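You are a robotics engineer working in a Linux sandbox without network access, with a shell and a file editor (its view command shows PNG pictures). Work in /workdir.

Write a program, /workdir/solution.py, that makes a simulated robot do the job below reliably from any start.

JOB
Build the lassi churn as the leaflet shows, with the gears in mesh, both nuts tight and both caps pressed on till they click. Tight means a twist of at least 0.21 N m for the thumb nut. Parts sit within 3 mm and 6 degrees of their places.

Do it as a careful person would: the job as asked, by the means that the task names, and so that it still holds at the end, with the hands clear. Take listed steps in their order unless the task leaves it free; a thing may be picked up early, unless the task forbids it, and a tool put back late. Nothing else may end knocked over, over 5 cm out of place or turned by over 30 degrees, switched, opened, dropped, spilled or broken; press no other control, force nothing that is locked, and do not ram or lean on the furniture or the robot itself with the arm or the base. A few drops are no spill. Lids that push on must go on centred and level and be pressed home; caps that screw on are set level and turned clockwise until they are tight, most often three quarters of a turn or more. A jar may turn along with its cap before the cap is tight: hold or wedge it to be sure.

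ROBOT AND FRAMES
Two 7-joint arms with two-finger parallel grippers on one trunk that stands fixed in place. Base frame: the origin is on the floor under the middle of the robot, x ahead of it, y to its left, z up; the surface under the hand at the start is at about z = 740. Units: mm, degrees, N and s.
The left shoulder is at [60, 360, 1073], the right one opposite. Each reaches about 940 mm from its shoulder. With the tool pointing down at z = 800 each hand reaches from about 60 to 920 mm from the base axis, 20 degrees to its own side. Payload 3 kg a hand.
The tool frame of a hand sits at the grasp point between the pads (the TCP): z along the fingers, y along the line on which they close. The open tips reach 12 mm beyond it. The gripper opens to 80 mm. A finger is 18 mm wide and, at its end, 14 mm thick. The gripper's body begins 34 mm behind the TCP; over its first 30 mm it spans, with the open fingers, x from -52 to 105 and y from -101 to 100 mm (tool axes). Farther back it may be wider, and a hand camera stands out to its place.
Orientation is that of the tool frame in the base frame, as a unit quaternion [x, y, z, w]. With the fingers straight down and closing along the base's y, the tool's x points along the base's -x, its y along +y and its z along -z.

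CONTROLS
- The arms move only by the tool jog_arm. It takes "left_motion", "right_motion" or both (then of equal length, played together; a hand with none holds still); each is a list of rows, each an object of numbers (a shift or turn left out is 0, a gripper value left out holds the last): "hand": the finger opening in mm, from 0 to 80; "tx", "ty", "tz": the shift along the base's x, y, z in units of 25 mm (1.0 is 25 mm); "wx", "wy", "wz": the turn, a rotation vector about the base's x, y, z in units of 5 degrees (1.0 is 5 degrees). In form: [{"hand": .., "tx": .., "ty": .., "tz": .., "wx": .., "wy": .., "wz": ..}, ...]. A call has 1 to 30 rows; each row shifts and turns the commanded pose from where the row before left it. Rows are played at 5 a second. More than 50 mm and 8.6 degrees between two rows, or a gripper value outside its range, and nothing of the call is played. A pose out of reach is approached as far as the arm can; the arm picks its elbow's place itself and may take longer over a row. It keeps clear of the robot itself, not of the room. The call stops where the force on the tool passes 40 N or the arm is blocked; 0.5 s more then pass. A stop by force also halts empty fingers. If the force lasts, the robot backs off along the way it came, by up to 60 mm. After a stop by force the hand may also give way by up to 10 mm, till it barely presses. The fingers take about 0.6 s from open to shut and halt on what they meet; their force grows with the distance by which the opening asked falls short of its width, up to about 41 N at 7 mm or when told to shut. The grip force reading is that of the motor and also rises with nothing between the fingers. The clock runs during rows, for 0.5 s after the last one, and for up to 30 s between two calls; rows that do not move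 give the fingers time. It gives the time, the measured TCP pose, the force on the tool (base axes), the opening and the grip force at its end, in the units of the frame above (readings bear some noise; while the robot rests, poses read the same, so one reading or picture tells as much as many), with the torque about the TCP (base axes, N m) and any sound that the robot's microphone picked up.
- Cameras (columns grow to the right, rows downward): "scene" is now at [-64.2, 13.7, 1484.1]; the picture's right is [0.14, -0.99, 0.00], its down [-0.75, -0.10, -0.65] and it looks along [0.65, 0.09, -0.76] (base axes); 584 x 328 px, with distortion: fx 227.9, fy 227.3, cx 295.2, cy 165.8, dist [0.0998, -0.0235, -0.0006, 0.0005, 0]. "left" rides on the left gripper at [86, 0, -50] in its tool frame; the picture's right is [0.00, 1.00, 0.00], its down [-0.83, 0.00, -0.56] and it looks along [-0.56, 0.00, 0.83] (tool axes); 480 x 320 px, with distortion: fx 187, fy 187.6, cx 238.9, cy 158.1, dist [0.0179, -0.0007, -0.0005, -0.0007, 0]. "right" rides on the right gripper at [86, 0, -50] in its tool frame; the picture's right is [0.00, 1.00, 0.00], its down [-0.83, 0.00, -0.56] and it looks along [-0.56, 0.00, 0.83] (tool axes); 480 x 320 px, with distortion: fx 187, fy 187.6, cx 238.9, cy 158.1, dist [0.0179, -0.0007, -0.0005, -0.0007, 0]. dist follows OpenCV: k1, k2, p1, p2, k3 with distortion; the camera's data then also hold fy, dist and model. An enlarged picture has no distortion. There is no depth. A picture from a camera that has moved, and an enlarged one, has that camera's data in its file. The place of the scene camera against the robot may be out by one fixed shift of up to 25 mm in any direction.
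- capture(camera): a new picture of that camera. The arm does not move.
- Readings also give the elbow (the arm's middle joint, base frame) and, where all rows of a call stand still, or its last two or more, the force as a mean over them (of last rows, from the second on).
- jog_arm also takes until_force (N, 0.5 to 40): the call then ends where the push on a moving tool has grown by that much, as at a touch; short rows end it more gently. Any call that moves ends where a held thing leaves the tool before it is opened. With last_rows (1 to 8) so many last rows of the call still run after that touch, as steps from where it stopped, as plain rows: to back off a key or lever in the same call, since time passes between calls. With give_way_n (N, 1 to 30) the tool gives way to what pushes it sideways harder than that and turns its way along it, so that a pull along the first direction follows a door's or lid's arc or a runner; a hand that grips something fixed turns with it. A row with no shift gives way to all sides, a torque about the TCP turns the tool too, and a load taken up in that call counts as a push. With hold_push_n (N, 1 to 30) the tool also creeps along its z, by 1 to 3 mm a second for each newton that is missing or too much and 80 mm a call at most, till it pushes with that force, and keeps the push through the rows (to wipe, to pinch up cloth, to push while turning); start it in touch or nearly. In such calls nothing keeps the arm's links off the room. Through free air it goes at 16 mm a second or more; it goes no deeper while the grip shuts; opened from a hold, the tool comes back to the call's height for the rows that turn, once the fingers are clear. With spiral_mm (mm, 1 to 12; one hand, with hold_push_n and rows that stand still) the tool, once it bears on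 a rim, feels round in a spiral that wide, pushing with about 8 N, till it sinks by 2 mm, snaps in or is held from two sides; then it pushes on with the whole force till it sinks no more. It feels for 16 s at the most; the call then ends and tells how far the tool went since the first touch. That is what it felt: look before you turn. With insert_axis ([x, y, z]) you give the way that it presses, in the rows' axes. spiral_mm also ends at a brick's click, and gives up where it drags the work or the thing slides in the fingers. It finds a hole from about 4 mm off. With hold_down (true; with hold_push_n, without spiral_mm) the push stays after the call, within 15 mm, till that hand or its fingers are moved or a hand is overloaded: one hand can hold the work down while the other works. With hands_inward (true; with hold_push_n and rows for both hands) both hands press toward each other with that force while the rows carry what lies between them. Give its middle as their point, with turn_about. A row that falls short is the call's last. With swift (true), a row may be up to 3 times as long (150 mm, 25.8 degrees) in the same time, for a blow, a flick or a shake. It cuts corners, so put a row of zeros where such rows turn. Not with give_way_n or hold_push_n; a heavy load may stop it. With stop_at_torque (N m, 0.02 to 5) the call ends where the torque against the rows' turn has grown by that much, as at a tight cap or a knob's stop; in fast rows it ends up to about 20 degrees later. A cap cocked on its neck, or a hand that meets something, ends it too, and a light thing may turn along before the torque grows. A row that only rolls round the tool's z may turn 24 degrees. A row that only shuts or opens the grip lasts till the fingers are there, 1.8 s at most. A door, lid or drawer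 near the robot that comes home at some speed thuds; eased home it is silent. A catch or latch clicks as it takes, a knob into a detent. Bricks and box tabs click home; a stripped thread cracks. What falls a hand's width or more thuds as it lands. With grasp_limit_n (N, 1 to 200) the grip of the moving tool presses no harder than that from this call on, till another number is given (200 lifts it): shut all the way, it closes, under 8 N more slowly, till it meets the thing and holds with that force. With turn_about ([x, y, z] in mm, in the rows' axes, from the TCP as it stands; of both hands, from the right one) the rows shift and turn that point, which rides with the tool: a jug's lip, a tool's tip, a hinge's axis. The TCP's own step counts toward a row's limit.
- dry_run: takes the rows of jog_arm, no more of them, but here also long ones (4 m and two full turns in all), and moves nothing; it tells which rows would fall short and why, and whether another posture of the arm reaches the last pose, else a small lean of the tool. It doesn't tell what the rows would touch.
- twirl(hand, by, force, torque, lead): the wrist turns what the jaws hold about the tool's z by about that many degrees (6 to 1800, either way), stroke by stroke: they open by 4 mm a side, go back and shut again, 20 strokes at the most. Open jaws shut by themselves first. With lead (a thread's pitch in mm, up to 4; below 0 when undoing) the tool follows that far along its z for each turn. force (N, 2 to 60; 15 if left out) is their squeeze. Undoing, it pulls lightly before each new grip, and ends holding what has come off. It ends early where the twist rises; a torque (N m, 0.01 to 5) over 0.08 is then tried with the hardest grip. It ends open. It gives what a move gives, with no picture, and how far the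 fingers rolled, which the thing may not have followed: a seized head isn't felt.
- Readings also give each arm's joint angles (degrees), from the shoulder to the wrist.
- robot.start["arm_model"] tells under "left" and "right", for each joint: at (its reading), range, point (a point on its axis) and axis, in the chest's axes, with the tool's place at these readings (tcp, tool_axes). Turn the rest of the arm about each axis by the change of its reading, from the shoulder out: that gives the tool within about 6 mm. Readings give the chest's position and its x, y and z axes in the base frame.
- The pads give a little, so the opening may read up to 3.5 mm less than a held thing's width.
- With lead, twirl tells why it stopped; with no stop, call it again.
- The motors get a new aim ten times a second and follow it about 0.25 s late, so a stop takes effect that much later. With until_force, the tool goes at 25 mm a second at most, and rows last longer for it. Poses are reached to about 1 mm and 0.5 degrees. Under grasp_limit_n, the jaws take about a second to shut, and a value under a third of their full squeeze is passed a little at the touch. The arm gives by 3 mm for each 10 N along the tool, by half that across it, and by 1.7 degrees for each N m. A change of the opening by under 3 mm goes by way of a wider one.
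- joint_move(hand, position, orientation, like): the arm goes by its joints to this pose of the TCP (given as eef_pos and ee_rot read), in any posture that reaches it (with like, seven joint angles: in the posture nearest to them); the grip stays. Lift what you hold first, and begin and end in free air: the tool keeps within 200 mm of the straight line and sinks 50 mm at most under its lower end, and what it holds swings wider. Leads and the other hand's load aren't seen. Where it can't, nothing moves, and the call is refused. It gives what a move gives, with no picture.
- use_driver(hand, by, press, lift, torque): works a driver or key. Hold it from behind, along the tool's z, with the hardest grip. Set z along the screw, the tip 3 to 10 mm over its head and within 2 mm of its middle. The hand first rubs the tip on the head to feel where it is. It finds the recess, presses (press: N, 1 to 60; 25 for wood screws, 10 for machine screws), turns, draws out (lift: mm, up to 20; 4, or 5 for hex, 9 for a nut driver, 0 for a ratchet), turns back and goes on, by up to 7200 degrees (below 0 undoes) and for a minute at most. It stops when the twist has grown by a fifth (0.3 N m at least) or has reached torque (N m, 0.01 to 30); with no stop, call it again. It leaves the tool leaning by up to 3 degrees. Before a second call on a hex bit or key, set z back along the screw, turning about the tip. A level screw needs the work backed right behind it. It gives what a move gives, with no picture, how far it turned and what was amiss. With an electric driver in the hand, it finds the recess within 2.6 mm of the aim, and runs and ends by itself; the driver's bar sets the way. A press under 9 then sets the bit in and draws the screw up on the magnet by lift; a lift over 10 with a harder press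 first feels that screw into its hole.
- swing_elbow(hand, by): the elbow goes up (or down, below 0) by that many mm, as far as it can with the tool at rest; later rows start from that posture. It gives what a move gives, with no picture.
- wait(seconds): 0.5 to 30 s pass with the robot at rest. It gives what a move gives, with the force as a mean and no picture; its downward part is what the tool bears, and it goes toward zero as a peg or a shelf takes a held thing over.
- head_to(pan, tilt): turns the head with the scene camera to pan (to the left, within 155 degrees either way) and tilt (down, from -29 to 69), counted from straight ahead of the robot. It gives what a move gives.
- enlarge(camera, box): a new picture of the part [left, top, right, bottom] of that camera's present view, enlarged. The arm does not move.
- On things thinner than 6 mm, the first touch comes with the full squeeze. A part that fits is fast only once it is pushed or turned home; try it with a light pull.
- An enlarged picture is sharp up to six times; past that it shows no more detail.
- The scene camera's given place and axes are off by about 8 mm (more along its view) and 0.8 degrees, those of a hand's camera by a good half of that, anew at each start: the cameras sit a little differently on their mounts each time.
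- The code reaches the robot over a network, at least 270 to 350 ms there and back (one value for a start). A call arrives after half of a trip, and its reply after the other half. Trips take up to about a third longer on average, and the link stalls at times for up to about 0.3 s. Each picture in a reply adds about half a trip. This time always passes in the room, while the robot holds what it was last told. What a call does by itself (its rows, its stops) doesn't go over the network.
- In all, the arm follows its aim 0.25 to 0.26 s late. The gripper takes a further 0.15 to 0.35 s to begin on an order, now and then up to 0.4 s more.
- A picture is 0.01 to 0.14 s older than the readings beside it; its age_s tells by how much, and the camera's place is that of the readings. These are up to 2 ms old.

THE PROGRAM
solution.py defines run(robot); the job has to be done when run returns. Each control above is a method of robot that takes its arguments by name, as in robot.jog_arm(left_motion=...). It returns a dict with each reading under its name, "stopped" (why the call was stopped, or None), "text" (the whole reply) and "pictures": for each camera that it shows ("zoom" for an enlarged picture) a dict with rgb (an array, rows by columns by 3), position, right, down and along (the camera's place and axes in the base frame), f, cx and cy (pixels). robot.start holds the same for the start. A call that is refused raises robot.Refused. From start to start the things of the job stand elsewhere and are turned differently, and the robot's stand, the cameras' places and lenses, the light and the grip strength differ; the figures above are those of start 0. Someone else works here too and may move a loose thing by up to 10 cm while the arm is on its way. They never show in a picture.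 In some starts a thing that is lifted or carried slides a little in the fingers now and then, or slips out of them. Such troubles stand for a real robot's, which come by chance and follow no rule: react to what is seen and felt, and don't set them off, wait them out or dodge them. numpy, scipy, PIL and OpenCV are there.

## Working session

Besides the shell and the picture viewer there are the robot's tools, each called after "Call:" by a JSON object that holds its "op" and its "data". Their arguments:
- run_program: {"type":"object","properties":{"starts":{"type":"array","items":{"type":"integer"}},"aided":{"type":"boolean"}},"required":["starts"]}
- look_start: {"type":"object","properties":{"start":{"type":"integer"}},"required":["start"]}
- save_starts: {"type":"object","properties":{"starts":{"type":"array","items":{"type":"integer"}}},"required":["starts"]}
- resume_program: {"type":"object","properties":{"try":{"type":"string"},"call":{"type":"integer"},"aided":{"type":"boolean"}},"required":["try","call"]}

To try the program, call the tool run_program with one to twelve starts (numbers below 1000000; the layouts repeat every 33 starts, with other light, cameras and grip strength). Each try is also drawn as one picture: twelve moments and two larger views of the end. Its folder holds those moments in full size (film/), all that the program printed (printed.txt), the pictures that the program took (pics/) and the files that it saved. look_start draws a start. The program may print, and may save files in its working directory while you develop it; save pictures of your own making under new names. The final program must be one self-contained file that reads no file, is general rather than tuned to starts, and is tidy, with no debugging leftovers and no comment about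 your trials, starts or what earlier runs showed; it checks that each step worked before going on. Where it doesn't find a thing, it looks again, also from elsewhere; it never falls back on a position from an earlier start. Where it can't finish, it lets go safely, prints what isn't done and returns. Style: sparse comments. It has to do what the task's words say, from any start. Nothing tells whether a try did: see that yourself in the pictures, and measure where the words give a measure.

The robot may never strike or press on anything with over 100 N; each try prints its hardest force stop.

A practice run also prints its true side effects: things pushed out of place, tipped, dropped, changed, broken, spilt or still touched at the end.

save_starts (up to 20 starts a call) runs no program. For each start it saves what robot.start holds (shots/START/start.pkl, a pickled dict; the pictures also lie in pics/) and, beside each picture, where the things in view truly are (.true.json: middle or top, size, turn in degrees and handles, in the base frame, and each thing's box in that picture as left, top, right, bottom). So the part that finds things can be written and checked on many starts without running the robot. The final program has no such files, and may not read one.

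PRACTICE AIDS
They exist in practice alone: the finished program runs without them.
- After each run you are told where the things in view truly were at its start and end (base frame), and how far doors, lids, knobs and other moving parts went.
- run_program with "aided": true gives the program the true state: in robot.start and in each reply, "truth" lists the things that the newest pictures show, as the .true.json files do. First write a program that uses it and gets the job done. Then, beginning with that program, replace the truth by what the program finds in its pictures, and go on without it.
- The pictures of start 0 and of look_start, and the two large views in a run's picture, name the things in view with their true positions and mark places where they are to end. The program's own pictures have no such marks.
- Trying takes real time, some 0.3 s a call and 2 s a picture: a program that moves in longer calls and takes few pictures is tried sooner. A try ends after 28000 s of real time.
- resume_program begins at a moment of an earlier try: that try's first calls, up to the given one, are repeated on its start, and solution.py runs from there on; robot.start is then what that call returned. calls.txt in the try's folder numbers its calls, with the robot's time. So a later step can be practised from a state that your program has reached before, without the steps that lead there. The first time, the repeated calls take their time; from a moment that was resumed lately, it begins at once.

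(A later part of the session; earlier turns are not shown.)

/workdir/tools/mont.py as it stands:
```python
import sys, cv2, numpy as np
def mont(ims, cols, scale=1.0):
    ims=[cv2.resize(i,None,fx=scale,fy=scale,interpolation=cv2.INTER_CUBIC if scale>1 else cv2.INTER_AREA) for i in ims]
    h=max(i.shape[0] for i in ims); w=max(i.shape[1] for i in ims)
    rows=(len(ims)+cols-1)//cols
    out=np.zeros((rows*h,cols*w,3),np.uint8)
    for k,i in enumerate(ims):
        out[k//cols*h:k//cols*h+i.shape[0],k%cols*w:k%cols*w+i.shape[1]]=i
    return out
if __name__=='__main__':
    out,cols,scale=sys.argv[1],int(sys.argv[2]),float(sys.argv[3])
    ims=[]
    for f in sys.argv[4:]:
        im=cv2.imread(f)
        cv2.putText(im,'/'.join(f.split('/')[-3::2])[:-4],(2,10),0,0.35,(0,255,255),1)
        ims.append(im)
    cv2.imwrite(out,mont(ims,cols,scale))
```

View /workdir/view/a.png

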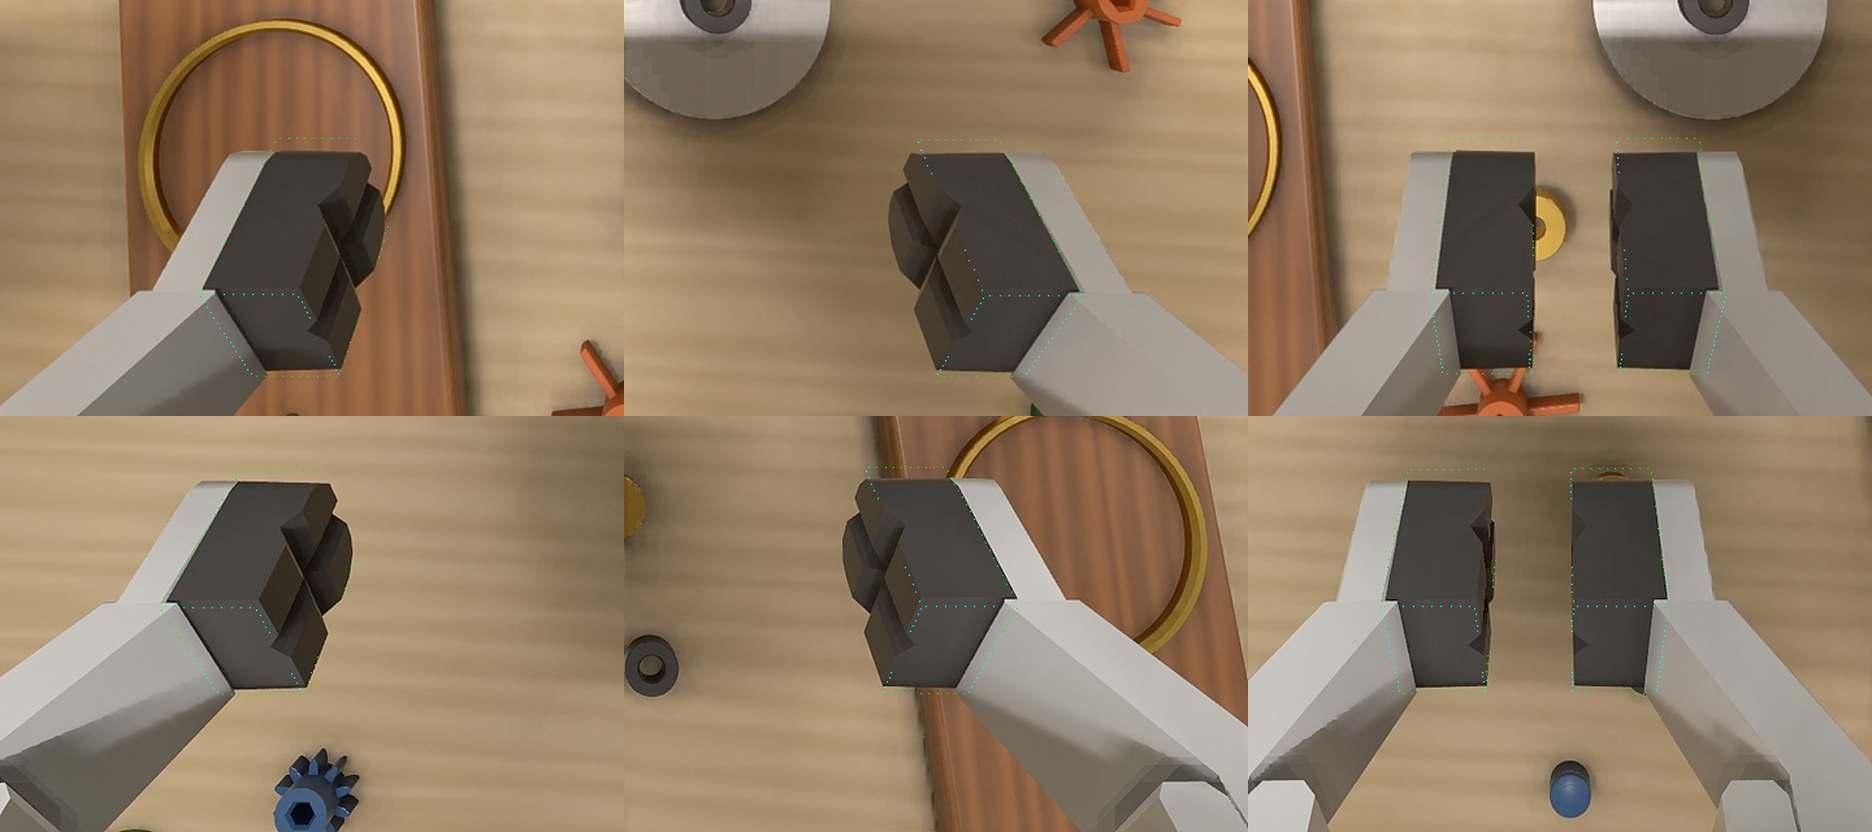

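```bash
cd /workdir && ls -la . src tools dev runs | head -120
```

```text
.:
total 52
drwxr-xr-x 10 agent agent 4096 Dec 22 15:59 .
drwxr-xr-x 22 root  root  4096 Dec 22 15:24 ..
drwxr-xr-x  2 agent agent 4096 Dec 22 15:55 dev
drwxr-xr-x  2 agent agent 4096 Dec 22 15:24 pics
drwxr-xr-x 23 agent agent 4096 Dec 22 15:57 runs
drwxr-xr-x 26 agent agent 4096 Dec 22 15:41 shots
-rw-r--r--  1 agent agent 5966 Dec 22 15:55 solution.py
drwxr-xr-x  2 agent agent 4096 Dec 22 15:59 src
drwxr-xr-x  3 agent agent 4096 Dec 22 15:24 start0
drwxr-xr-x  2 agent agent 4096 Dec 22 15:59 tools
drwxr-xr-x  2 agent agent 4096 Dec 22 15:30 view

dev:
total 32
drwxr-xr-x  2 agent agent 4096 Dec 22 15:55 .
drwxr-xr-x 10 agent agent 4096 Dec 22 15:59 ..
-rw-r--r--  1 agent agent 1064 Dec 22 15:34 e1.py
-rw-r--r--  1 agent agent 1955 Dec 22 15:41 e2.py
-rw-r--r--  1 agent agent 2348 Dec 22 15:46 e3.py
-rw-r--r--  1 agent agent 1301 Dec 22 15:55 e4.py
-rw-r--r--  1 agent agent 4665 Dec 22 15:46 lib0.py

runs:
total 92
drwxr-xr-x 23 agent agent 4096 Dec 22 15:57 .
drwxr-xr-x 10 agent agent 4096 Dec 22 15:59 ..
drwxr-xr-x  3 agent agent 4096 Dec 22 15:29 002_start1
drwxr-xr-x  4 agent agent 4096 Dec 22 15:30 003_start0
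drwxr-xr-x  4 agent agent 4096 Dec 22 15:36 004_start0
drwxr-xr-x  4 agent agent 4096 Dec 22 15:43 006_start0
drwxr-xr-x  4 agent agent 4096 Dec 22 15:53 007_start0
drwxr-xr-x  4 agent agent 4096 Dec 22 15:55 008_start0
drwxr-xr-x  4 agent agent 4096 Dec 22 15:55 008_start11
drwxr-xr-x  4 agent agent 4096 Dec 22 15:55 008_start18
drwxr-xr-x  4 agent agent 4096 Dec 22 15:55 008_start5
drwxr-xr-x  4 agent agent 4096 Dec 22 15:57 009_start1
drwxr-xr-x  4 agent agent 4096 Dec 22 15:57 009_start10
drwxr-xr-x  4 agent agent 4096 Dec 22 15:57 009_start12
drwxr-xr-x  4 agent agent 4096 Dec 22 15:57 009_start13
drwxr-xr-x  4 agent agent 4096 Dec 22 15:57 009_start14
drwxr-xr-x  4 agent agent 4096 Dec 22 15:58 009_start2
drwxr-xr-x  4 agent agent 4096 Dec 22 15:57 009_start3
drwxr-xr-x  4 agent agent 4096 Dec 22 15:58 009_start4
drwxr-xr-x  4 agent agent 4096 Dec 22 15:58 009_start6
drwxr-xr-x  4 agent agent 4096 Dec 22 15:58 009_start7
drwxr-xr-x  4 agent agent 4096 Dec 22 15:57 009_start8
drwxr-xr-x  4 agent agent 4096 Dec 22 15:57 009_start9

src:
total 28
drwxr-xr-x  2 agent agent 4096 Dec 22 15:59 .
drwxr-xr-x 10 agent agent 4096 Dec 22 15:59 ..
-rw-r--r--  1 agent agent 2151 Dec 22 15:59 a_geometry.py
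-rw-r--r--  1 agent agent 7745 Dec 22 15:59 b_shapes.py
-rw-r--r--  1 agent agent 7279 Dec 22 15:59 c_vision.py

tools:
total 36
drwxr-xr-x  2 agent agent 4096 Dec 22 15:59 .
drwxr-xr-x 10 agent agent 4096 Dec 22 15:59 ..
-rw-r--r--  1 agent agent 2440 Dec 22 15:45 cal1.py
-rw-r--r--  1 agent agent 2692 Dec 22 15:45 cal2.py
-rw-r--r--  1 agent agent  904 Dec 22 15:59 common.py
-rw-r--r--  1 agent agent 2699 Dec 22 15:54 meas.py
-rw-r--r--  1 agent agent  755 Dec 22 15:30 mont.py
-rw-r--r--  1 agent agent  865 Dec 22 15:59 t1.py
-rw-r--r--  1 agent agent  323 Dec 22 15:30 truth.py
```

```bash
cd /workdir && cat src/a_geometry.py src/b_shapes.py src/c_vision.py
```

```text
"""Builds the lassi churn: finds the parts with the hand cameras and fits them in the leaflet's order."""
from functools import cached_property, lru_cache

import cv2
import numpy as np
from scipy.spatial.transform import Rotation

TABLE = 740.0
UP = np.array([0.0, 0.0, 1.0])


class Trouble(Exception):
    """A step did not go as it should."""


# ---------------------------------------------------------------- poses

def turn(vector):
    return cv2.Rodrigues(np.radians(np.asarray(vector, float)))[0]


def turn_of(R):
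    return Rotation.from_matrix(R[:3, :3]).as_rotvec(degrees=True)


def pose(position=(0, 0, 0), rotation=(0, 0, 0)):
    T = np.eye(4)
    T[:3, :3] = rotation if np.ndim(rotation) == 2 else turn(rotation)
    T[:3, 3] = position
    return T


def upright(position, yaw=0.0):
    return pose(position, (0, 0, yaw))


def inverse(T):
    return pose(-T[:3, 3] @ T[:3, :3], T[:3, :3].T)


def carry(T, points):
    return np.asarray(points, float) @ T[:3, :3].T + T[:3, 3]


def shifted(T, by):
    return pose(T[:3, 3] + by, T[:3, :3])


def at_height(T, z):
    return shifted(T, (z - T[2, 3]) * UP)


def yaw_of(T):
    return np.degrees(np.arctan2(T[1, 0], T[0, 0]))


def tilt_of(T):
    return np.degrees(np.arccos(np.clip(T[2, 2], -1, 1)))


def heading(yaw):
    return np.array([np.cos(np.radians(yaw)), np.sin(np.radians(yaw)), 0.0])


def bearing(vector):
    return np.degrees(np.arctan2(vector[1], vector[0]))


def wrap(angle, period=360):
    return (angle + period / 2) % period - period / 2


def length(vectors):
    return np.linalg.norm(vectors, axis=-1)


def unit(vectors):
    return vectors / np.maximum(length(vectors), 1e-9)[..., None]


def swing(a, b):
    """The shortest rotation that takes direction a to direction b."""
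    axis = np.cross(a, b)
    return turn(unit(axis) * np.degrees(np.arctan2(length(axis), np.dot(a, b))))


def grid(*axes):
    return np.stack(np.meshgrid(*axes, indexing="ij"), -1).reshape(-1, len(axes))


def circle(radius, count, start=0.0):
    angles = np.radians(start + np.arange(count) * 360 / count)
    return radius * np.c_[np.cos(angles), np.sin(angles)]


# ---------------------------------------------------------------- shapes

class Shape:
    """Edge samples (point, tangent, the two face normals, weight as a crease) and convex solids."""

    def __init__(self, edges=(), solids=()):
        self.edges = np.array(edges, float).reshape(-1, 13)
        self.solids = list(solids)

    def __add__(self, other):
        return Shape(np.r_[self.edges, other.edges], self.solids + other.solids)

    def placed(self, T):
        edges = self.edges.copy()
        edges[:, :12] = (edges[:, :12].reshape(-1, 3) @ T[:3, :3].T).reshape(-1, 12)
        edges[:, :3] += T[:3, 3]
        back = np.linalg.inv(T)
        return Shape(edges, [planes @ back for planes in self.solids])

    def repeated(self, count, start=0.0):
        copies = (self.placed(upright((0, 0, 0), start + 360 * k / count)) for k in range(count))
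        return sum(copies, Shape())

    def blank(self):
        return Shape((), self.solids)

    def hides(self, eye, points):
        hidden = np.zeros(len(points), bool)
        for planes in self.solids:
            near = planes[:, :3] @ eye + planes[:, 3]
            slope = (points - eye) @ planes[:, :3].T + 1e-9
            cut = -near / slope
            enters = np.where(slope < 0, cut, 0).max(1, initial=0)
            leaves = np.where(slope > 0, cut, 1).min(1, initial=1)
            hidden |= enters < leaves
        return hidden

    def outline(self, eye, cover=None):
        """Points, tangents and weights of the edges that show from the eye."""
        sight = eye - self.edges[:, :3]
        first = (self.edges[:, 6:9] * sight).sum(1) > 0
        second = (self.edges[:, 9:12] * sight).sum(1) > 0
        weight = np.where(first != second, 1.0, first * self.edges[:, 12])
        edges, weight = self.edges[weight > 0], weight[weight > 0]
        shown = ~self.hides(eye, edges[:, :3])
        if cover is not None:
            shown &= ~cover.hides(eye, edges[:, :3])
        return edges[shown, :3], edges[shown, 3:6], weight[shown]


def solid(corners, low, high, inset=0.15):
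    corners = np.asarray(corners, float)
    side = unit(np.roll(corners, -1, 0) - corners)
    normals = np.c_[side[:, 1], -side[:, 0]]
    walls = np.c_[normals, np.zeros(len(corners)), inset - (normals * corners).sum(1)]
    return Shape((), [np.r_[walls, [[0, 0, 1, inset - high], [0, 0, -1, inset + low]]]])


def rectangle(x0, x1, y0, y1):
    return [(x0, y0), (x1, y0), (x1, y1), (x0, y1)]


def line(a, b, first, second, crease, spacing):
    a, b = np.array(a, float), np.array(b, float)
    count = max(1, round(length(b - a) / spacing))
    return [np.r_[a + (b - a) * (k + 0.5) / count, unit(b - a), first, second, crease] for k in range(count)]


def prism(corners, low, high, spacing=2.0, crease=0.4):
    corners = np.asarray(corners, float)
    body = solid(corners, low, high)
    normals = body.solids[0][:len(corners), :3]
    edges = []
    for k, (a, b) in enumerate(zip(corners, np.roll(corners, -1, 0))):
        edges += line([*a, low], [*b, low], normals[k], -UP, crease, spacing)
        edges += line([*a, high], [*b, high], normals[k], UP, crease, spacing)
        edges += line([*a, low], [*a, high], normals[k], normals[k - 1], crease, spacing)
    return Shape(edges) + body


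def lathe(profile, count=40, spacing=2.0, crease=0.4):
    """The edges of a turned surface; the profile (radius, height) runs up the outside, then inward."""
    profile = np.array(profile, float)
    slope = unit(np.diff(profile, axis=0))
    edges = []

    def normal(k, angle):
        return heading(angle) * slope[k, 1] - UP * slope[k, 0]

    for angle in np.arange(count) * 360 / count:
        points = profile[:, :1] * heading(angle) + profile[:, 1:] * UP
        for k in range(len(slope)):
            if k:
                edges.append(np.r_[points[k], heading(angle + 90), normal(k - 1, angle), normal(k, angle), crease])
            if profile[k + 1, 1] - profile[k, 1] > 2.5:
                sides = normal(k, angle - 180 / count), normal(k, angle + 180 / count)
                edges += line(points[k], points[k + 1], *sides, 0, spacing)
    return Shape(edges)


def drum(radius, low, high, bevel=0.6, **style):
    body = solid(circle(radius, 20), low, high, 0.15 + bevel / 2)
    if not bevel:
        return lathe([(0, low), (radius, low), (radius, high), (0, high)], **style) + body
    inner = radius - bevel
    return lathe([(0, low), (inner, low), (radius, low + bevel), (radius, high - bevel), (inner, high), (0, high)],
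                 **{"crease": 0.2, **style}) + body


def mark(corners, z, spacing=1.5, crease=0.6):
    """An outline on a face that looks up, such as the mouth of a bore."""
    edges = []
    for a, b in zip(corners, np.roll(corners, -1, 0)):
        edges += line([*a, z], [*b, z], UP, UP, crease, spacing)
    return Shape(edges)


def hexagon(across_flats):
    return circle(across_flats / np.sqrt(3), 6, 30)


def mouth(radius, z, crease=0.6):
    return mark(circle(radius * 1.008, 24), z, 10, crease)


def pads(opening):
    pad = prism(rectangle(-8.7, 8.7, 0, 9.7), -6.0, 11.8, 1.0, 0.5)
    keep = (pad.edges[:, 1] > 0.1) | (abs(pad.edges[:, 0]) > 4) & (abs(pad.edges[:, 2] - 3) > 4)
    keep &= (pad.edges[:, 1] > 0.1) | (pad.edges[:, 0] > 8.6) | (pad.edges[:, 2] < -5.9)
    return Shape(pad.edges[keep], pad.solids).placed(pose((0, opening / 2, 0))).repeated(2)


@lru_cache(None)
def fingers(opening):
    tip = solid(rectangle(-9.6, 9.6, -0.6, 16), -8, 12.8)
    shank = solid(rectangle(-11, 11, 8, 27), -36, -6)
    return (tip + shank).placed(pose((0, opening / 2, 0))).repeated(2)


BOARD, ROD_SPAN, ROD_TOP, AXLE_SPAN = 16.0, 110.0, 162.0, 51.0
ROD = drum(4, BOARD, ROD_TOP, 1.0, count=20, spacing=6)
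RING = lathe([(57, 16), (57, 20), (53, 20), (53, 16)], 72, crease=0.6)
HOLDER = drum(25, -4, 19, count=48, crease=0.5)
FLANGE = drum(8, 19, 22, 0, crease=1.0)
SHAFT_BAR = (prism(hexagon(8), 22, 149, 3.0, 0.6)
             + lathe([(3, 149), (3, 157.3), (1.6, 159), (0, 159)], 24, 1.0) + solid(circle(3, 12), 149, 158))
POT_WALL = solid(rectangle(47.5, 50.5, -10.2, 10.2), 0, 88.5).repeated(16)
SHAPES = {
    "base": prism(rectangle(-135, 135, -67.5, 67.5), 0, BOARD, 6) + RING + ROD.placed(pose((ROD_SPAN, 0, 0))).repeated(2),
    "pot": lathe([(50, 6), (50, 88), (48, 88), (48, 6)], 90, 8, 1.0),
    "shaft": FLANGE + SHAFT_BAR,
    "wheel": drum(11, 0, 18, 0) + mark(hexagon(11.4), 18) + prism(rectangle(9, 33.8, -1.8, 1.8), 0, 9).repeated(6),
    "spacer": drum(10, 0, 12) + mouth(6.1, 12, 0.3),
    "lid": drum(54, 0, 9, 0, count=90, crease=0.8) + drum(15, 9, 22) + mouth(7.2, 22, 0.2),
    "pillar": drum(14, 0, 112, spacing=4) + mouth(6, 112, 0.3),
    "bridge": (prism(rectangle(-128, 128, -18, 18), 0, 14, 4) + mouth(9, 14, 1.0)
               + mouth(4.8, 14, 1.0).placed(pose((ROD_SPAN, 0, 0))).repeated(2)
               + (drum(5, 14, 41, count=20) + drum(3, 41, 50, 1.2, count=12)).placed(pose((AXLE_SPAN, 0, 0)))),
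    "nut": drum(14, 4, 15) + drum(9, 0, 4) + mouth(5.1, 15),
    "bush": drum(11.3, 11, 19) + drum(8.3, 0, 11) + mouth(5.9, 19, 0.3),
    "collar": drum(12, 0, 8) + mouth(6, 8, 0.3),
    "pinion": (drum(11.1, 0, 20, 0) + mark(hexagon(11.4), 20)
               + prism([(10, -1.8), (14.2, -2.0), (17.4, -0.8), (17.4, 0.8), (14.2, 2.0), (10, 1.8)], 0, 10).repeated(10)),
    "crank": (drum(32.2, 0, 10, 0, count=24) + drum(11, 10, 18, 0) + mouth(6.2, 18)
              + prism([(31.5, -2.2), (35, -2.0), (38.7, -0.8), (38.7, 0.8), (35, 2.0), (31.5, 2.2)], 0, 10, 4).repeated(24, 7.5)
              + drum(8, 22, 54, 3.5).placed(pose((27, 0, 0)))),
    "cap": (lathe([(0, 0), (9, 0), (9, 12.2), (6, 14), (0, 14)], crease=0.2) + solid(circle(9, 20), 0, 12.2)),
}


# ---------------------------------------------------------------- fitting shapes to pictures

MOUNT = pose((86.5, 0, -50.4), turn((0, -34.18, 0)) @ turn((0, 0, 90)))


def sample(image, pixels):
    flat = np.ascontiguousarray(pixels, np.float32).reshape(-1, pixels.shape[-2], 2)
    return cv2.remap(image, flat, None, cv2.INTER_LINEAR).reshape(pixels.shape[:-1] + image.shape[2:])


def blur(image, sigma):
    return cv2.GaussianBlur(image, (0, 0), sigma)


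class View:
    """An enlarged picture of a hand camera, with the poses of the tool and the camera."""

    def __init__(self, picture, mount, opening):
        self.rgb = picture["rgb"]
        self.f, self.centre = picture["f"], np.array([picture["cx"], picture["cy"]])
        self.size = np.array(self.rgb.shape[1::-1])
        axes = Rotation.from_matrix(np.c_[picture["right"], picture["down"], picture["along"]]).as_matrix()
        self.tool = pose(picture["position"], axes) @ inverse(MOUNT)
        self.camera = self.tool @ mount
        self.fingers = fingers(round(opening)).placed(self.tool)
        self.tensors = {}

    def pixels(self, local):
        return self.f * local[..., :2] / np.maximum(local[..., 2:], 1.0) + self.centre

    def project(self, points):
        return self.pixels(carry(inverse(self.camera), points))

    def contains(self, pixels, margin=4):
        return ((pixels > margin) & (pixels < self.size - 1 - margin)).all(-1)

    def tensor(self, sigma):
        """Colour gradient tensor in units of the picture's grain, with shadow edges played down."""
        if sigma not in self.tensors:
            image = blur(self.rgb.astype(np.float32), sigma)
            around = blur(image, 2 * sigma + 2) + 8
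            level = length(around)[..., None]
            hue = around / level
            gx, gy = ((g - 0.6 * hue * (g * hue).sum(2, keepdims=True)) / np.sqrt(level)
                      for g in np.gradient(image, axis=(1, 0)))
            xx, yy, xy = (gx * gx).sum(2), (gy * gy).sum(2), (gx * gy).sum(2)
            grain = 4 * np.median(xx + yy) + (0.03 / sigma) ** 2
            self.tensors[sigma] = (np.dstack([xx + yy, xx - yy, 2 * xy]) / grain).astype(np.float32)
        return self.tensors[sigma]


class Trace:
    """The edges of a shape as one view should show them."""

    def __init__(self, view, shape, to_camera, cover=None):
        points, tangents, weight = shape.outline(inverse(to_camera)[:3, 3], cover)
        pixels = view.pixels(carry(to_camera, points))
        along = view.pixels(carry(to_camera, points + 0.1 * tangents)) - pixels
        self.scale = view.f / np.median(carry(to_camera, shape.edges[:, :3])[:, 2])
        keep = view.contains(pixels)
        self.view, self.points, self.pixels = view, points[keep], pixels[keep]
        self.weight = (weight * np.minimum(10 * length(along) / self.scale, 1))[keep]
        self.normals = unit(along[keep])[:, ::-1] * [1, -1]
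        nx, ny = self.normals.T
        self.double = np.c_[nx * nx - ny * ny, 2 * nx * ny]

    def agreement(self, pixels, sigma):
        """How well the picture's edges run along the trace when it is drawn at these pixels."""
        t = sample(self.view.tensor(sigma), pixels)
        return (t[..., 1:] * self.double).sum(-1) / (t[..., 0] + 1) @ self.weight

    def snap(self, reach):
        """The offset to the nearest strong edge across each sample, and the trust in it."""
        steps = np.arange(-reach - 1, reach + 1.01, 0.5)
        t = sample(self.view.tensor(1.2), self.pixels[:, None] + steps[:, None] * self.normals[:, None])
        across = np.sqrt(np.maximum((t[..., 1:] * self.double[:, None]).sum(-1), 0))
        left, middle, right = across[:, :-2], across[:, 1:-1], across[:, 2:]
        merit = np.sqrt(middle) * np.exp(-(steps[1:-1] / reach) ** 2) * ((middle > left) & (middle >= right))
        best = np.arange(len(merit)), merit.argmax(1)
        a, b, c = left[best], middle[best], right[best]
        offset = steps[1:-1][best[1]] + np.clip(0.25 * (c - a) / (2 * b - a - c + 1e-6), -0.5, 0.5)
        return offset, (merit[best] > 0) * b * b / (t[:, 1:-1, 0][best] + 1)


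def settle(shots, place, spread, x=None, reaches=(1.6, 1.0, 0.6, 0.4, 0.4)):
    """Adjusts x until the shapes, put before their cameras by place(x), lie on the pictures' edges."""
    spread = np.asarray(spread, float)
    x = np.zeros(len(spread)) if x is None else np.array(x, float)
    free = np.flatnonzero(spread)
    support = 0.0
    for reach in reaches:
        now = place(x)
        nudged = [place(x + 0.01 * np.eye(len(x))[k]) for k in free]
        normal, pull = np.diag(spread[free] ** -2), -x[free] / spread[free] ** 2
        found = total = 0.0
        for k, (view, shape, cover) in enumerate(shots):
            trace = Trace(view, shape, now[k], cover)
            if len(trace.points) < 8:
                continue
            window = max(reach * trace.scale, 2.0 + reach)
            offset, trust = trace.snap(window)
            moved = np.array([view.pixels(carry(T[k], trace.points)) for T in nudged]) - trace.pixels
            slope = (moved * trace.normals).sum(-1).T / 0.01
            weight = 0.15 * trace.weight * trust / (1 + (2.5 * offset / window) ** 2)
            normal += slope.T * weight @ slope
            pull += slope.T * weight @ offset
            found += trace.weight @ (trust * (abs(offset) < 0.7 * window))
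            total += trace.weight.sum()
        x[free] += np.linalg.solve(normal, pull)
        support = found / max(total, 15)
    return x, support


def locate(views, shape, guess, spread, sweep=(0, 0, 0), turns=((0, 0, 0),), frame=None, cover=None, step=1.0):
    """The pose of a shape near a guess, and the share of its edges that the pictures bear out.

    The shifts within sweep and the given turns are tried first, in the axes of frame and about its origin.
    """
    frame = pose(guess[:3, 3]) if frame is None else frame
    local = inverse(frame) @ guess
    to_cameras = [inverse(view.camera) @ frame for view in views]
    covers = [view.fingers + (cover or Shape()) for view in views]
    shifts = grid(*(np.linspace(-s, s, 2 * round(s / step) + 1) for s in sweep))

    def place(x):
        return [T @ pose(x[:3], x[3:]) @ local for T in to_cameras]

    def shots(x):
        back = inverse(frame @ pose(x[:3], x[3:]) @ local)
        return [(view, shape, hidden.placed(back)) for view, hidden in zip(views, covers)]

    tries = []
    for rotation in turns:
        x = np.r_[0, 0, 0, rotation]
        score, total = np.zeros(len(shifts)), 1e-6
        for (view, _, hidden), T, to_camera in zip(shots(x), place(x), to_cameras):
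            trace = Trace(view, shape, T, hidden)
            if len(trace.points) >= 8:
                pixels = view.pixels(carry(T, trace.points) + (shifts @ to_camera[:3, :3].T)[:, None])
                score += trace.agreement(pixels, 1.2 * max(1, round(trace.scale * step / 3.5)))
                total += trace.weight.sum()
        tries.append((score.max() / total, np.r_[shifts[score.argmax()], rotation]))
    tries.sort(key=lambda entry: -entry[0])
    x, support = max((settle(shots(x), place, spread, x) for _, x in tries[:2]), key=lambda entry: entry[1])
    return frame @ pose(x[:3], x[3:]) @ local, support
```

```bash
cd /workdir && cat dev/lib0.py dev/e4.py tools/common.py tools/t1.py tools/truth.py tools/meas.py
```

```text
import numpy as np, cv2, pickle, time
from scipy.spatial.transform import Rotation as Rot

DOWN = np.diag([-1.0, 1.0, -1.0])
def rz(deg): return Rot.from_euler('z', deg, degrees=True).as_matrix()
def down(yaw,lean=0): return rz(yaw) @ Rot.from_euler('y',-lean,degrees=True).as_matrix() @ DOWN
np.set_printoptions(precision=2,suppress=True,linewidth=200)

class Arm:
    def __init__(self, bot, side):
        self.bot, self.side = bot, side
        self.p, self.R = self.mp, self.mR
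    @property
    def mp(self): return np.array(self.bot.last[self.side + '_eef_pos'], float)
    @property
    def mR(self): return Rot.from_quat(self.bot.last[self.side + '_ee_rot']).as_matrix()
    @property
    def F(self): return np.array(self.bot.last[self.side + '_ft_force'], float)
    @property
    def T(self): return np.array(self.bot.last[self.side + '_wrist_torque'], float)
    @property
    def opening(self): return self.bot.last[self.side + '_opening']
    def rows(self, d, w=(0,0,0), hand=None, step=45, turn=8, n=None):
        d=np.array(d,float); w=np.array(w,float)
        n = n or max(1, int(np.ceil(max(np.linalg.norm(d) / step, np.linalg.norm(w) / turn))))
        row = dict(zip(('tx','ty','tz','wx','wy','wz'), [float(x) for x in np.r_[d/25/n, w/5/n]]))
        if hand is not None: row['hand']=float(hand)
        return [dict(row) for _ in range(n)]
    def play(self, rows, **kw):
        for i in range(0,len(rows),30):
            r=self.bot.call('jog_arm', **{self.side+'_motion':rows[i:i+30]}, **kw)
            for w in rows[i:i+30]:
                self.p=self.p+25*np.array([w.get(k,0) for k in('tx','ty','tz')])
                self.R=Rot.from_rotvec([5*w.get(k,0) for k in('wx','wy','wz')],degrees=True).as_matrix()@self.R
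            if r['stopped'] or np.linalg.norm(self.p-self.mp)>6 or 'hold_push_n' in kw:
                print('   stopped:',r['stopped'],'short',np.round(self.p-self.mp,1)); self.p,self.R=self.mp,self.mR; break
        return r
    def go(self, p, R=None, hand=None, step=45, turn=8, **kw):
        w = np.zeros(3) if R is None else Rot.from_matrix(R @ self.R.T).as_rotvec(degrees=True)
        return self.play(self.rows(np.array(p)-self.p, w, hand, step, turn), **kw)
    def by(self, d, w=(0,0,0), hand=None, step=45, turn=8, **kw):
        return self.play(self.rows(d,w,hand,step,turn), **kw)
    def grip(self, hand, **kw):
        return self.play([dict(hand=float(hand))], **kw)
    def shot(self):
        self.full = self.bot.robot.capture(camera=self.side)['pictures'][self.side]
        self.bot.keep(self.side,self.full)
        return self.full
    def zoom(self, P, rad=None, k=6):
        c=self.bot.robot.start['pictures'].get(self.side) or self.full
        Rc=self.R@np.array([[0,1,0],[-0.8275,0,-0.5615],[-0.5615,0,0.8275]]).T
        q=Rc.T@(np.array(P)-self.p-self.R@[86,0,-50])
        u,v=c['f']*q[0]/q[2]+c['cx'],c['f']*q[1]/q[2]+c['cy']
        if rad: k=float(np.clip(160/(c['f']*rad/q[2]*np.linalg.norm(q)/q[2]),1,6))
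        w,h=240/k,160/k
        u=np.clip(u,w,480-w); v=np.clip(v,h,320-h)
        z=self.bot.robot.enlarge(camera=self.side,box=[int(u-w),int(v-h),int(u+w),int(v+h)])['pictures']['zoom']
        self.bot.keep(self.side,z)
        Rt=Rot.from_matrix(np.c_[z['right'],z['down'],z['along']]@np.array([[0,1,0],[-0.8275,0,-0.5615],[-0.5615,0,0.8275]])).as_matrix()
        self.cp=z['position']-Rt@[86.4,0,-50.35]; self.cR=Rt
        return z
    def say(self,tag=''):
        l=self.bot.last
        print(tag,'t',l['clock'],'p',self.mp,'rv',np.round(Rot.from_matrix(self.mR@DOWN.T).as_euler('xyz',degrees=True),2),'F',self.F,'T',self.T,'open',self.opening,'gf',l[self.side+'_gripper_force'],{k:v for k,v in l.items() if k not in self.bot.known})

class Bot:
    def __init__(self, robot):
        self.robot, self.last = robot, dict(robot.start)
        self.left, self.right = Arm(self,'left'), Arm(self,'right')
        self.known={'stopped','text','clock','truth','pictures','arm_model','chest position','chest axes','head pan, tilt'}|{s+k for s in('left','right') for k in ('_eef_pos','_ee_rot','_ft_force','_wrist_torque','_opening','_gripper_force','_joint angles','_elbow'," joints allow a turn about the tool's z of")}
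        self.pics=[]
    def call(self, name, **kw):
        r=getattr(self.robot,name)(**kw)
        self.last=r
        return r
    def keep(self,side,pic):
        self.pics.append(dict(side=side,pic=pic,state={k:v for k,v in self.last.items() if k not in('pictures','text')}))
    def save(self):
        pickle.dump(self.pics,open('pics.pkl','wb'))
    def true(self,name):
        return [t for t in self.last['truth'] if t['name']==name]
def both(b,pl,Rl,pr,Rr,hand=None):
    L,R=b.left,b.right
    ds=[(np.array(p)-a.p,Rot.from_matrix(Q@a.R.T).as_rotvec(degrees=True)) for a,p,Q in((L,pl,Rl),(R,pr,Rr))]
    n=max(len(L.rows(*d)) for d in ds)
    r=b.call('jog_arm',left_motion=L.rows(*ds[0],hand=hand,n=n),right_motion=R.rows(*ds[1],hand=hand,n=n))
    L.p,L.R,R.p,R.R=np.array(pl,float),Rl,np.array(pr,float),Rr
    if r['stopped'] or np.linalg.norm(L.p-L.mp)>5 or np.linalg.norm(R.p-R.mp)>5: print(r['stopped'],L.p-L.mp,R.p-R.mp)
def box(b,side,bx,tag):
    r=b.robot.enlarge(camera=side,box=bx)
    b.keep(side,r['pictures']['zoom']); b.pics[-1]['tag']=tag; b.pics[-1]['truth']=r.get('truth')
def run(robot):
    b=Bot(robot); L,R=b.left,b.right
    both(b,[380,200,1020],down(0,-40),[380,-200,1020],down(0,-40),80)
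    for s in('left','right'):
        box(b,s,[90,195,210,295],'padl'); box(b,s,[270,195,390,295],'padr')
    both(b,L.p,L.R,R.p,R.R,10)
    for s in('left','right'): box(b,s,[165,195,315,295],'pad10')
    for x,yl,yr in((390,440,-60),(570,440,-60),(730,440,-60),(730,200,-300),(570,200,-300),(390,200,-300)):
        both(b,[x,yl,1080],down(0),[x,yr,1080],down(0),80)
        for s in('left','right'): box(b,s,[90,0,390,200],'survey')
    print(b.last['left_joint angles'],b.last['right_joint angles'])
    b.save()
import sys,glob,pickle,time,os
sys.path.insert(0,'/workdir/tools')
from mont import mont
for f in sorted(glob.glob('/workdir/src/*.py')): exec(compile(open(f).read(),f,'exec'))
np.set_printoptions(precision=2,suppress=True,linewidth=200)
def overlay(view,shape,T,cover=None,text='',gain=1.3,im=None):
    if im is None: im=np.clip(255*(view.rgb[...,::-1]/255.)**(1/gain),0,255).astype(np.uint8).copy()
    c=(view.fingers+(cover or Shape())).placed(inverse(T)) if cover is not False else None
    tr=Trace(view,shape,inverse(view.camera)@T,c)
    for p,w in zip(tr.pixels,tr.weight): im[int(round(p[1])),int(round(p[0]))]=(0,255,0) if w>.7 else (255,255,0)
    cv2.putText(im,text,(2,12),0,.42,(0,255,255))
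    return im
def xmount(x): return MOUNT@pose(x[:3],x[3:])
M0={'right':xmount(np.array([3.882,3.984,1.295,-0.543,-0.359,0.236])),'left':xmount(np.array([-2.231,-4.016,2.617,0.474,0.021,-0.053]))}
exec(open('/workdir/tools/common.py').read())
ims=[]
for d in sorted(glob.glob('runs/00[89]*'))[:8]:
  E=pickle.load(open(d+'/pics.pkl','rb'))
  for side in('left','right'):
    vs=[View(e['pic'],MOUNT,80) for e in E if e['side']==side and e['tag'][:3]=='pad']
    for v in vs: v.camera=MOUNT; v.fingers=Shape()
    t=time.time()
    T,s=locate(vs[:2],pads(80),np.eye(4),[8,8,8,.6,.6,.6],(16,14,16),step=2)
    x0=np.r_[T[:3,3],turn_of(T)]
    x,s2=settle([(v,pads(o),None) for v,o in zip(vs,(80,80,10))],lambda x:[inverse(MOUNT)@pose(x[:3],x[3:])]*3,[8,8,8,.6,.6,.6],x0)
    print(d,side,x0,round(s,2),x,round(s2,2),round(time.time()-t,2))
    if d.endswith('start0'): Tt=MOUNT@inverse(M0[side]); print('   ref',Tt[:3,3],turn_of(Tt))
    if d.endswith('start0'): ims+=[overlay(v,pads(o),Tt) for v,o in zip(vs,(80,80,10))]
cv2.imwrite('view/a.png',mont(ims,3,1.3))
import json,glob,pickle
def truth(s):
    out=[];seen=set()
    for c in ('scene','left','right'):
        for t in json.load(open(f'/workdir/shots/{s}/pics/000_{c}.true.json'))['things']:
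            k=(t['name'],tuple(t.get('centre',t.get('top'))))
            if k not in seen: seen.add(k); out.append(t)
    return out
import pickle,numpy as np,cv2,sys
sys.path.insert(0,'tools')
from mont import mont
from scipy.spatial.transform import Rotation as Rot
from scipy.optimize import least_squares
from scipy.ndimage import map_coordinates
np.set_printoptions(precision=3,suppress=True,linewidth=200)
X={'right':np.array([3.882,3.984,1.295,-0.543,-0.359,0.236]),'left':np.array([-2.231,-4.016,2.617,0.474,0.021,-0.053])}
def cam(p,x):
    Rc=Rot.from_matrix(np.c_[p['right'],p['down'],p['along']]).as_matrix()
    return p['position']+Rc@x[:3],Rc@Rot.from_rotvec(x[3:6],degrees=True).as_matrix()
def proj(p,P,x):
    c,Rc=cam(p,x); q=(P-c)@Rc
    return p['f']*q[...,:2]/q[...,2:]+[p['cx'],p['cy']]
def rect(e,O,U,V,w,h,k,grid=5,gain=1.0):
    u,v=np.meshgrid(np.arange(-w,w,1/k),np.arange(h,-h,-1/k))
    uv=proj(e['pic'],np.array(O)+u[...,None]*U+v[...,None]*V,X[e['side']]).astype(np.float32)
    im=cv2.remap(e['pic']['rgb'][...,::-1].copy(),uv[...,0],uv[...,1],cv2.INTER_CUBIC)
    im=np.clip(255*(im/255.)**(1/gain),0,255).astype(np.uint8)
    o=im.copy()
    for g in range(-300,301,grid):
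        cv2.line(o,(int(round((g+w)*k)),0),(int(round((g+w)*k)),9999),(255,255,0)); cv2.line(o,(0,int(round((h-g)*k))),(9999,int(round((h-g)*k))),(255,255,0))
    im=cv2.addWeighted(im,.7,o,.3,0)
    for g in range(-300,301,grid*(1 if grid*k>28 else 2)):
        cv2.putText(im,str(g),(int((g+w)*k)-6,10),0,.33,(255,255,255)); cv2.putText(im,str(g),(0,int((h-g)*k)+3),0,.33,(255,255,255))
    return im
if __name__=='__main__':
  E=pickle.load(open('runs/007_start0/pics.pkl','rb'))

  E=E[:8]
  a=np.linspace(0,2*np.pi,120,endpoint=False)
  def model(m):
    c=lambda r,z:np.c_[m[0]+r*np.cos(a),m[1]+r*np.sin(a),0*a+z]
    return np.r_[c(m[2],m[3]-.6),c(m[2]-.6,m[3]),c(m[2],740.6),c(m[2]-.6,740)]
  x=X['left']; m=np.array([552,414,10,752,740.])
  for it,w in enumerate((60,40,20,10,5,4)):
    obs=[]
    for e in E:
        p=e['pic']; im=np.log(cv2.GaussianBlur(p['rgb'].astype(np.float32),(0,0),1.0)+12); ch=im[...,1]-im[...,0]
        uv=proj(p,model(m),x); h=cv2.convexHull(uv.astype(np.float32),returnPoints=False)[:,0]
        q=uv[h]; t=np.roll(q,-1,0)-np.roll(q,1,0); n=np.c_[t[:,1],-t[:,0]]; n/=np.linalg.norm(n,axis=1)[:,None]
        s=np.arange(-w,w+.01,.25); S=q[:,None]+s[None,:,None]*n[:,None]
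        v=map_coordinates(ch,[S[...,1],S[...,0]],order=1,mode='nearest'); g=v[:,:-8]-v[:,8:]
        obs.append((h,n,q+s[4:-4][g.argmax(1)][:,None]*n))
    res=lambda z:np.concatenate([((proj(e['pic'],model(z[6:])[h],z[:6])-t)*n).sum(1) for e,(h,n,t) in zip(E,obs)])
    r=least_squares(res,np.r_[x,m],loss='soft_l1',f_scale=.5); x,m=r.x[:6],r.x[6:]
  print(x,m,np.sqrt((r.fun**2).mean()),np.median(abs(r.fun)))
```

```bash
cd /workdir && cat > tools/t2.py <<'EOF'
exec(open('/workdir/tools/common.py').read())
ims=[]
for d in ['runs/008_start0','runs/009_start1','runs/009_start7']:
  E=pickle.load(open(d+'/pics.pkl','rb'))
  for side in('left',):
    ims+=[np.clip(255*(e['pic']['rgb'][...,::-1]/255.)**(1/1.5),0,255).astype(np.uint8) for e in E if e['side']==side and e['tag'][:3]=='pad']
cv2.imwrite('view/a.png',mont(ims,3,1.0))
print(ims[0].shape)
EOF
python3 tools/t2.py
```

```text
(320, 480, 3)
```

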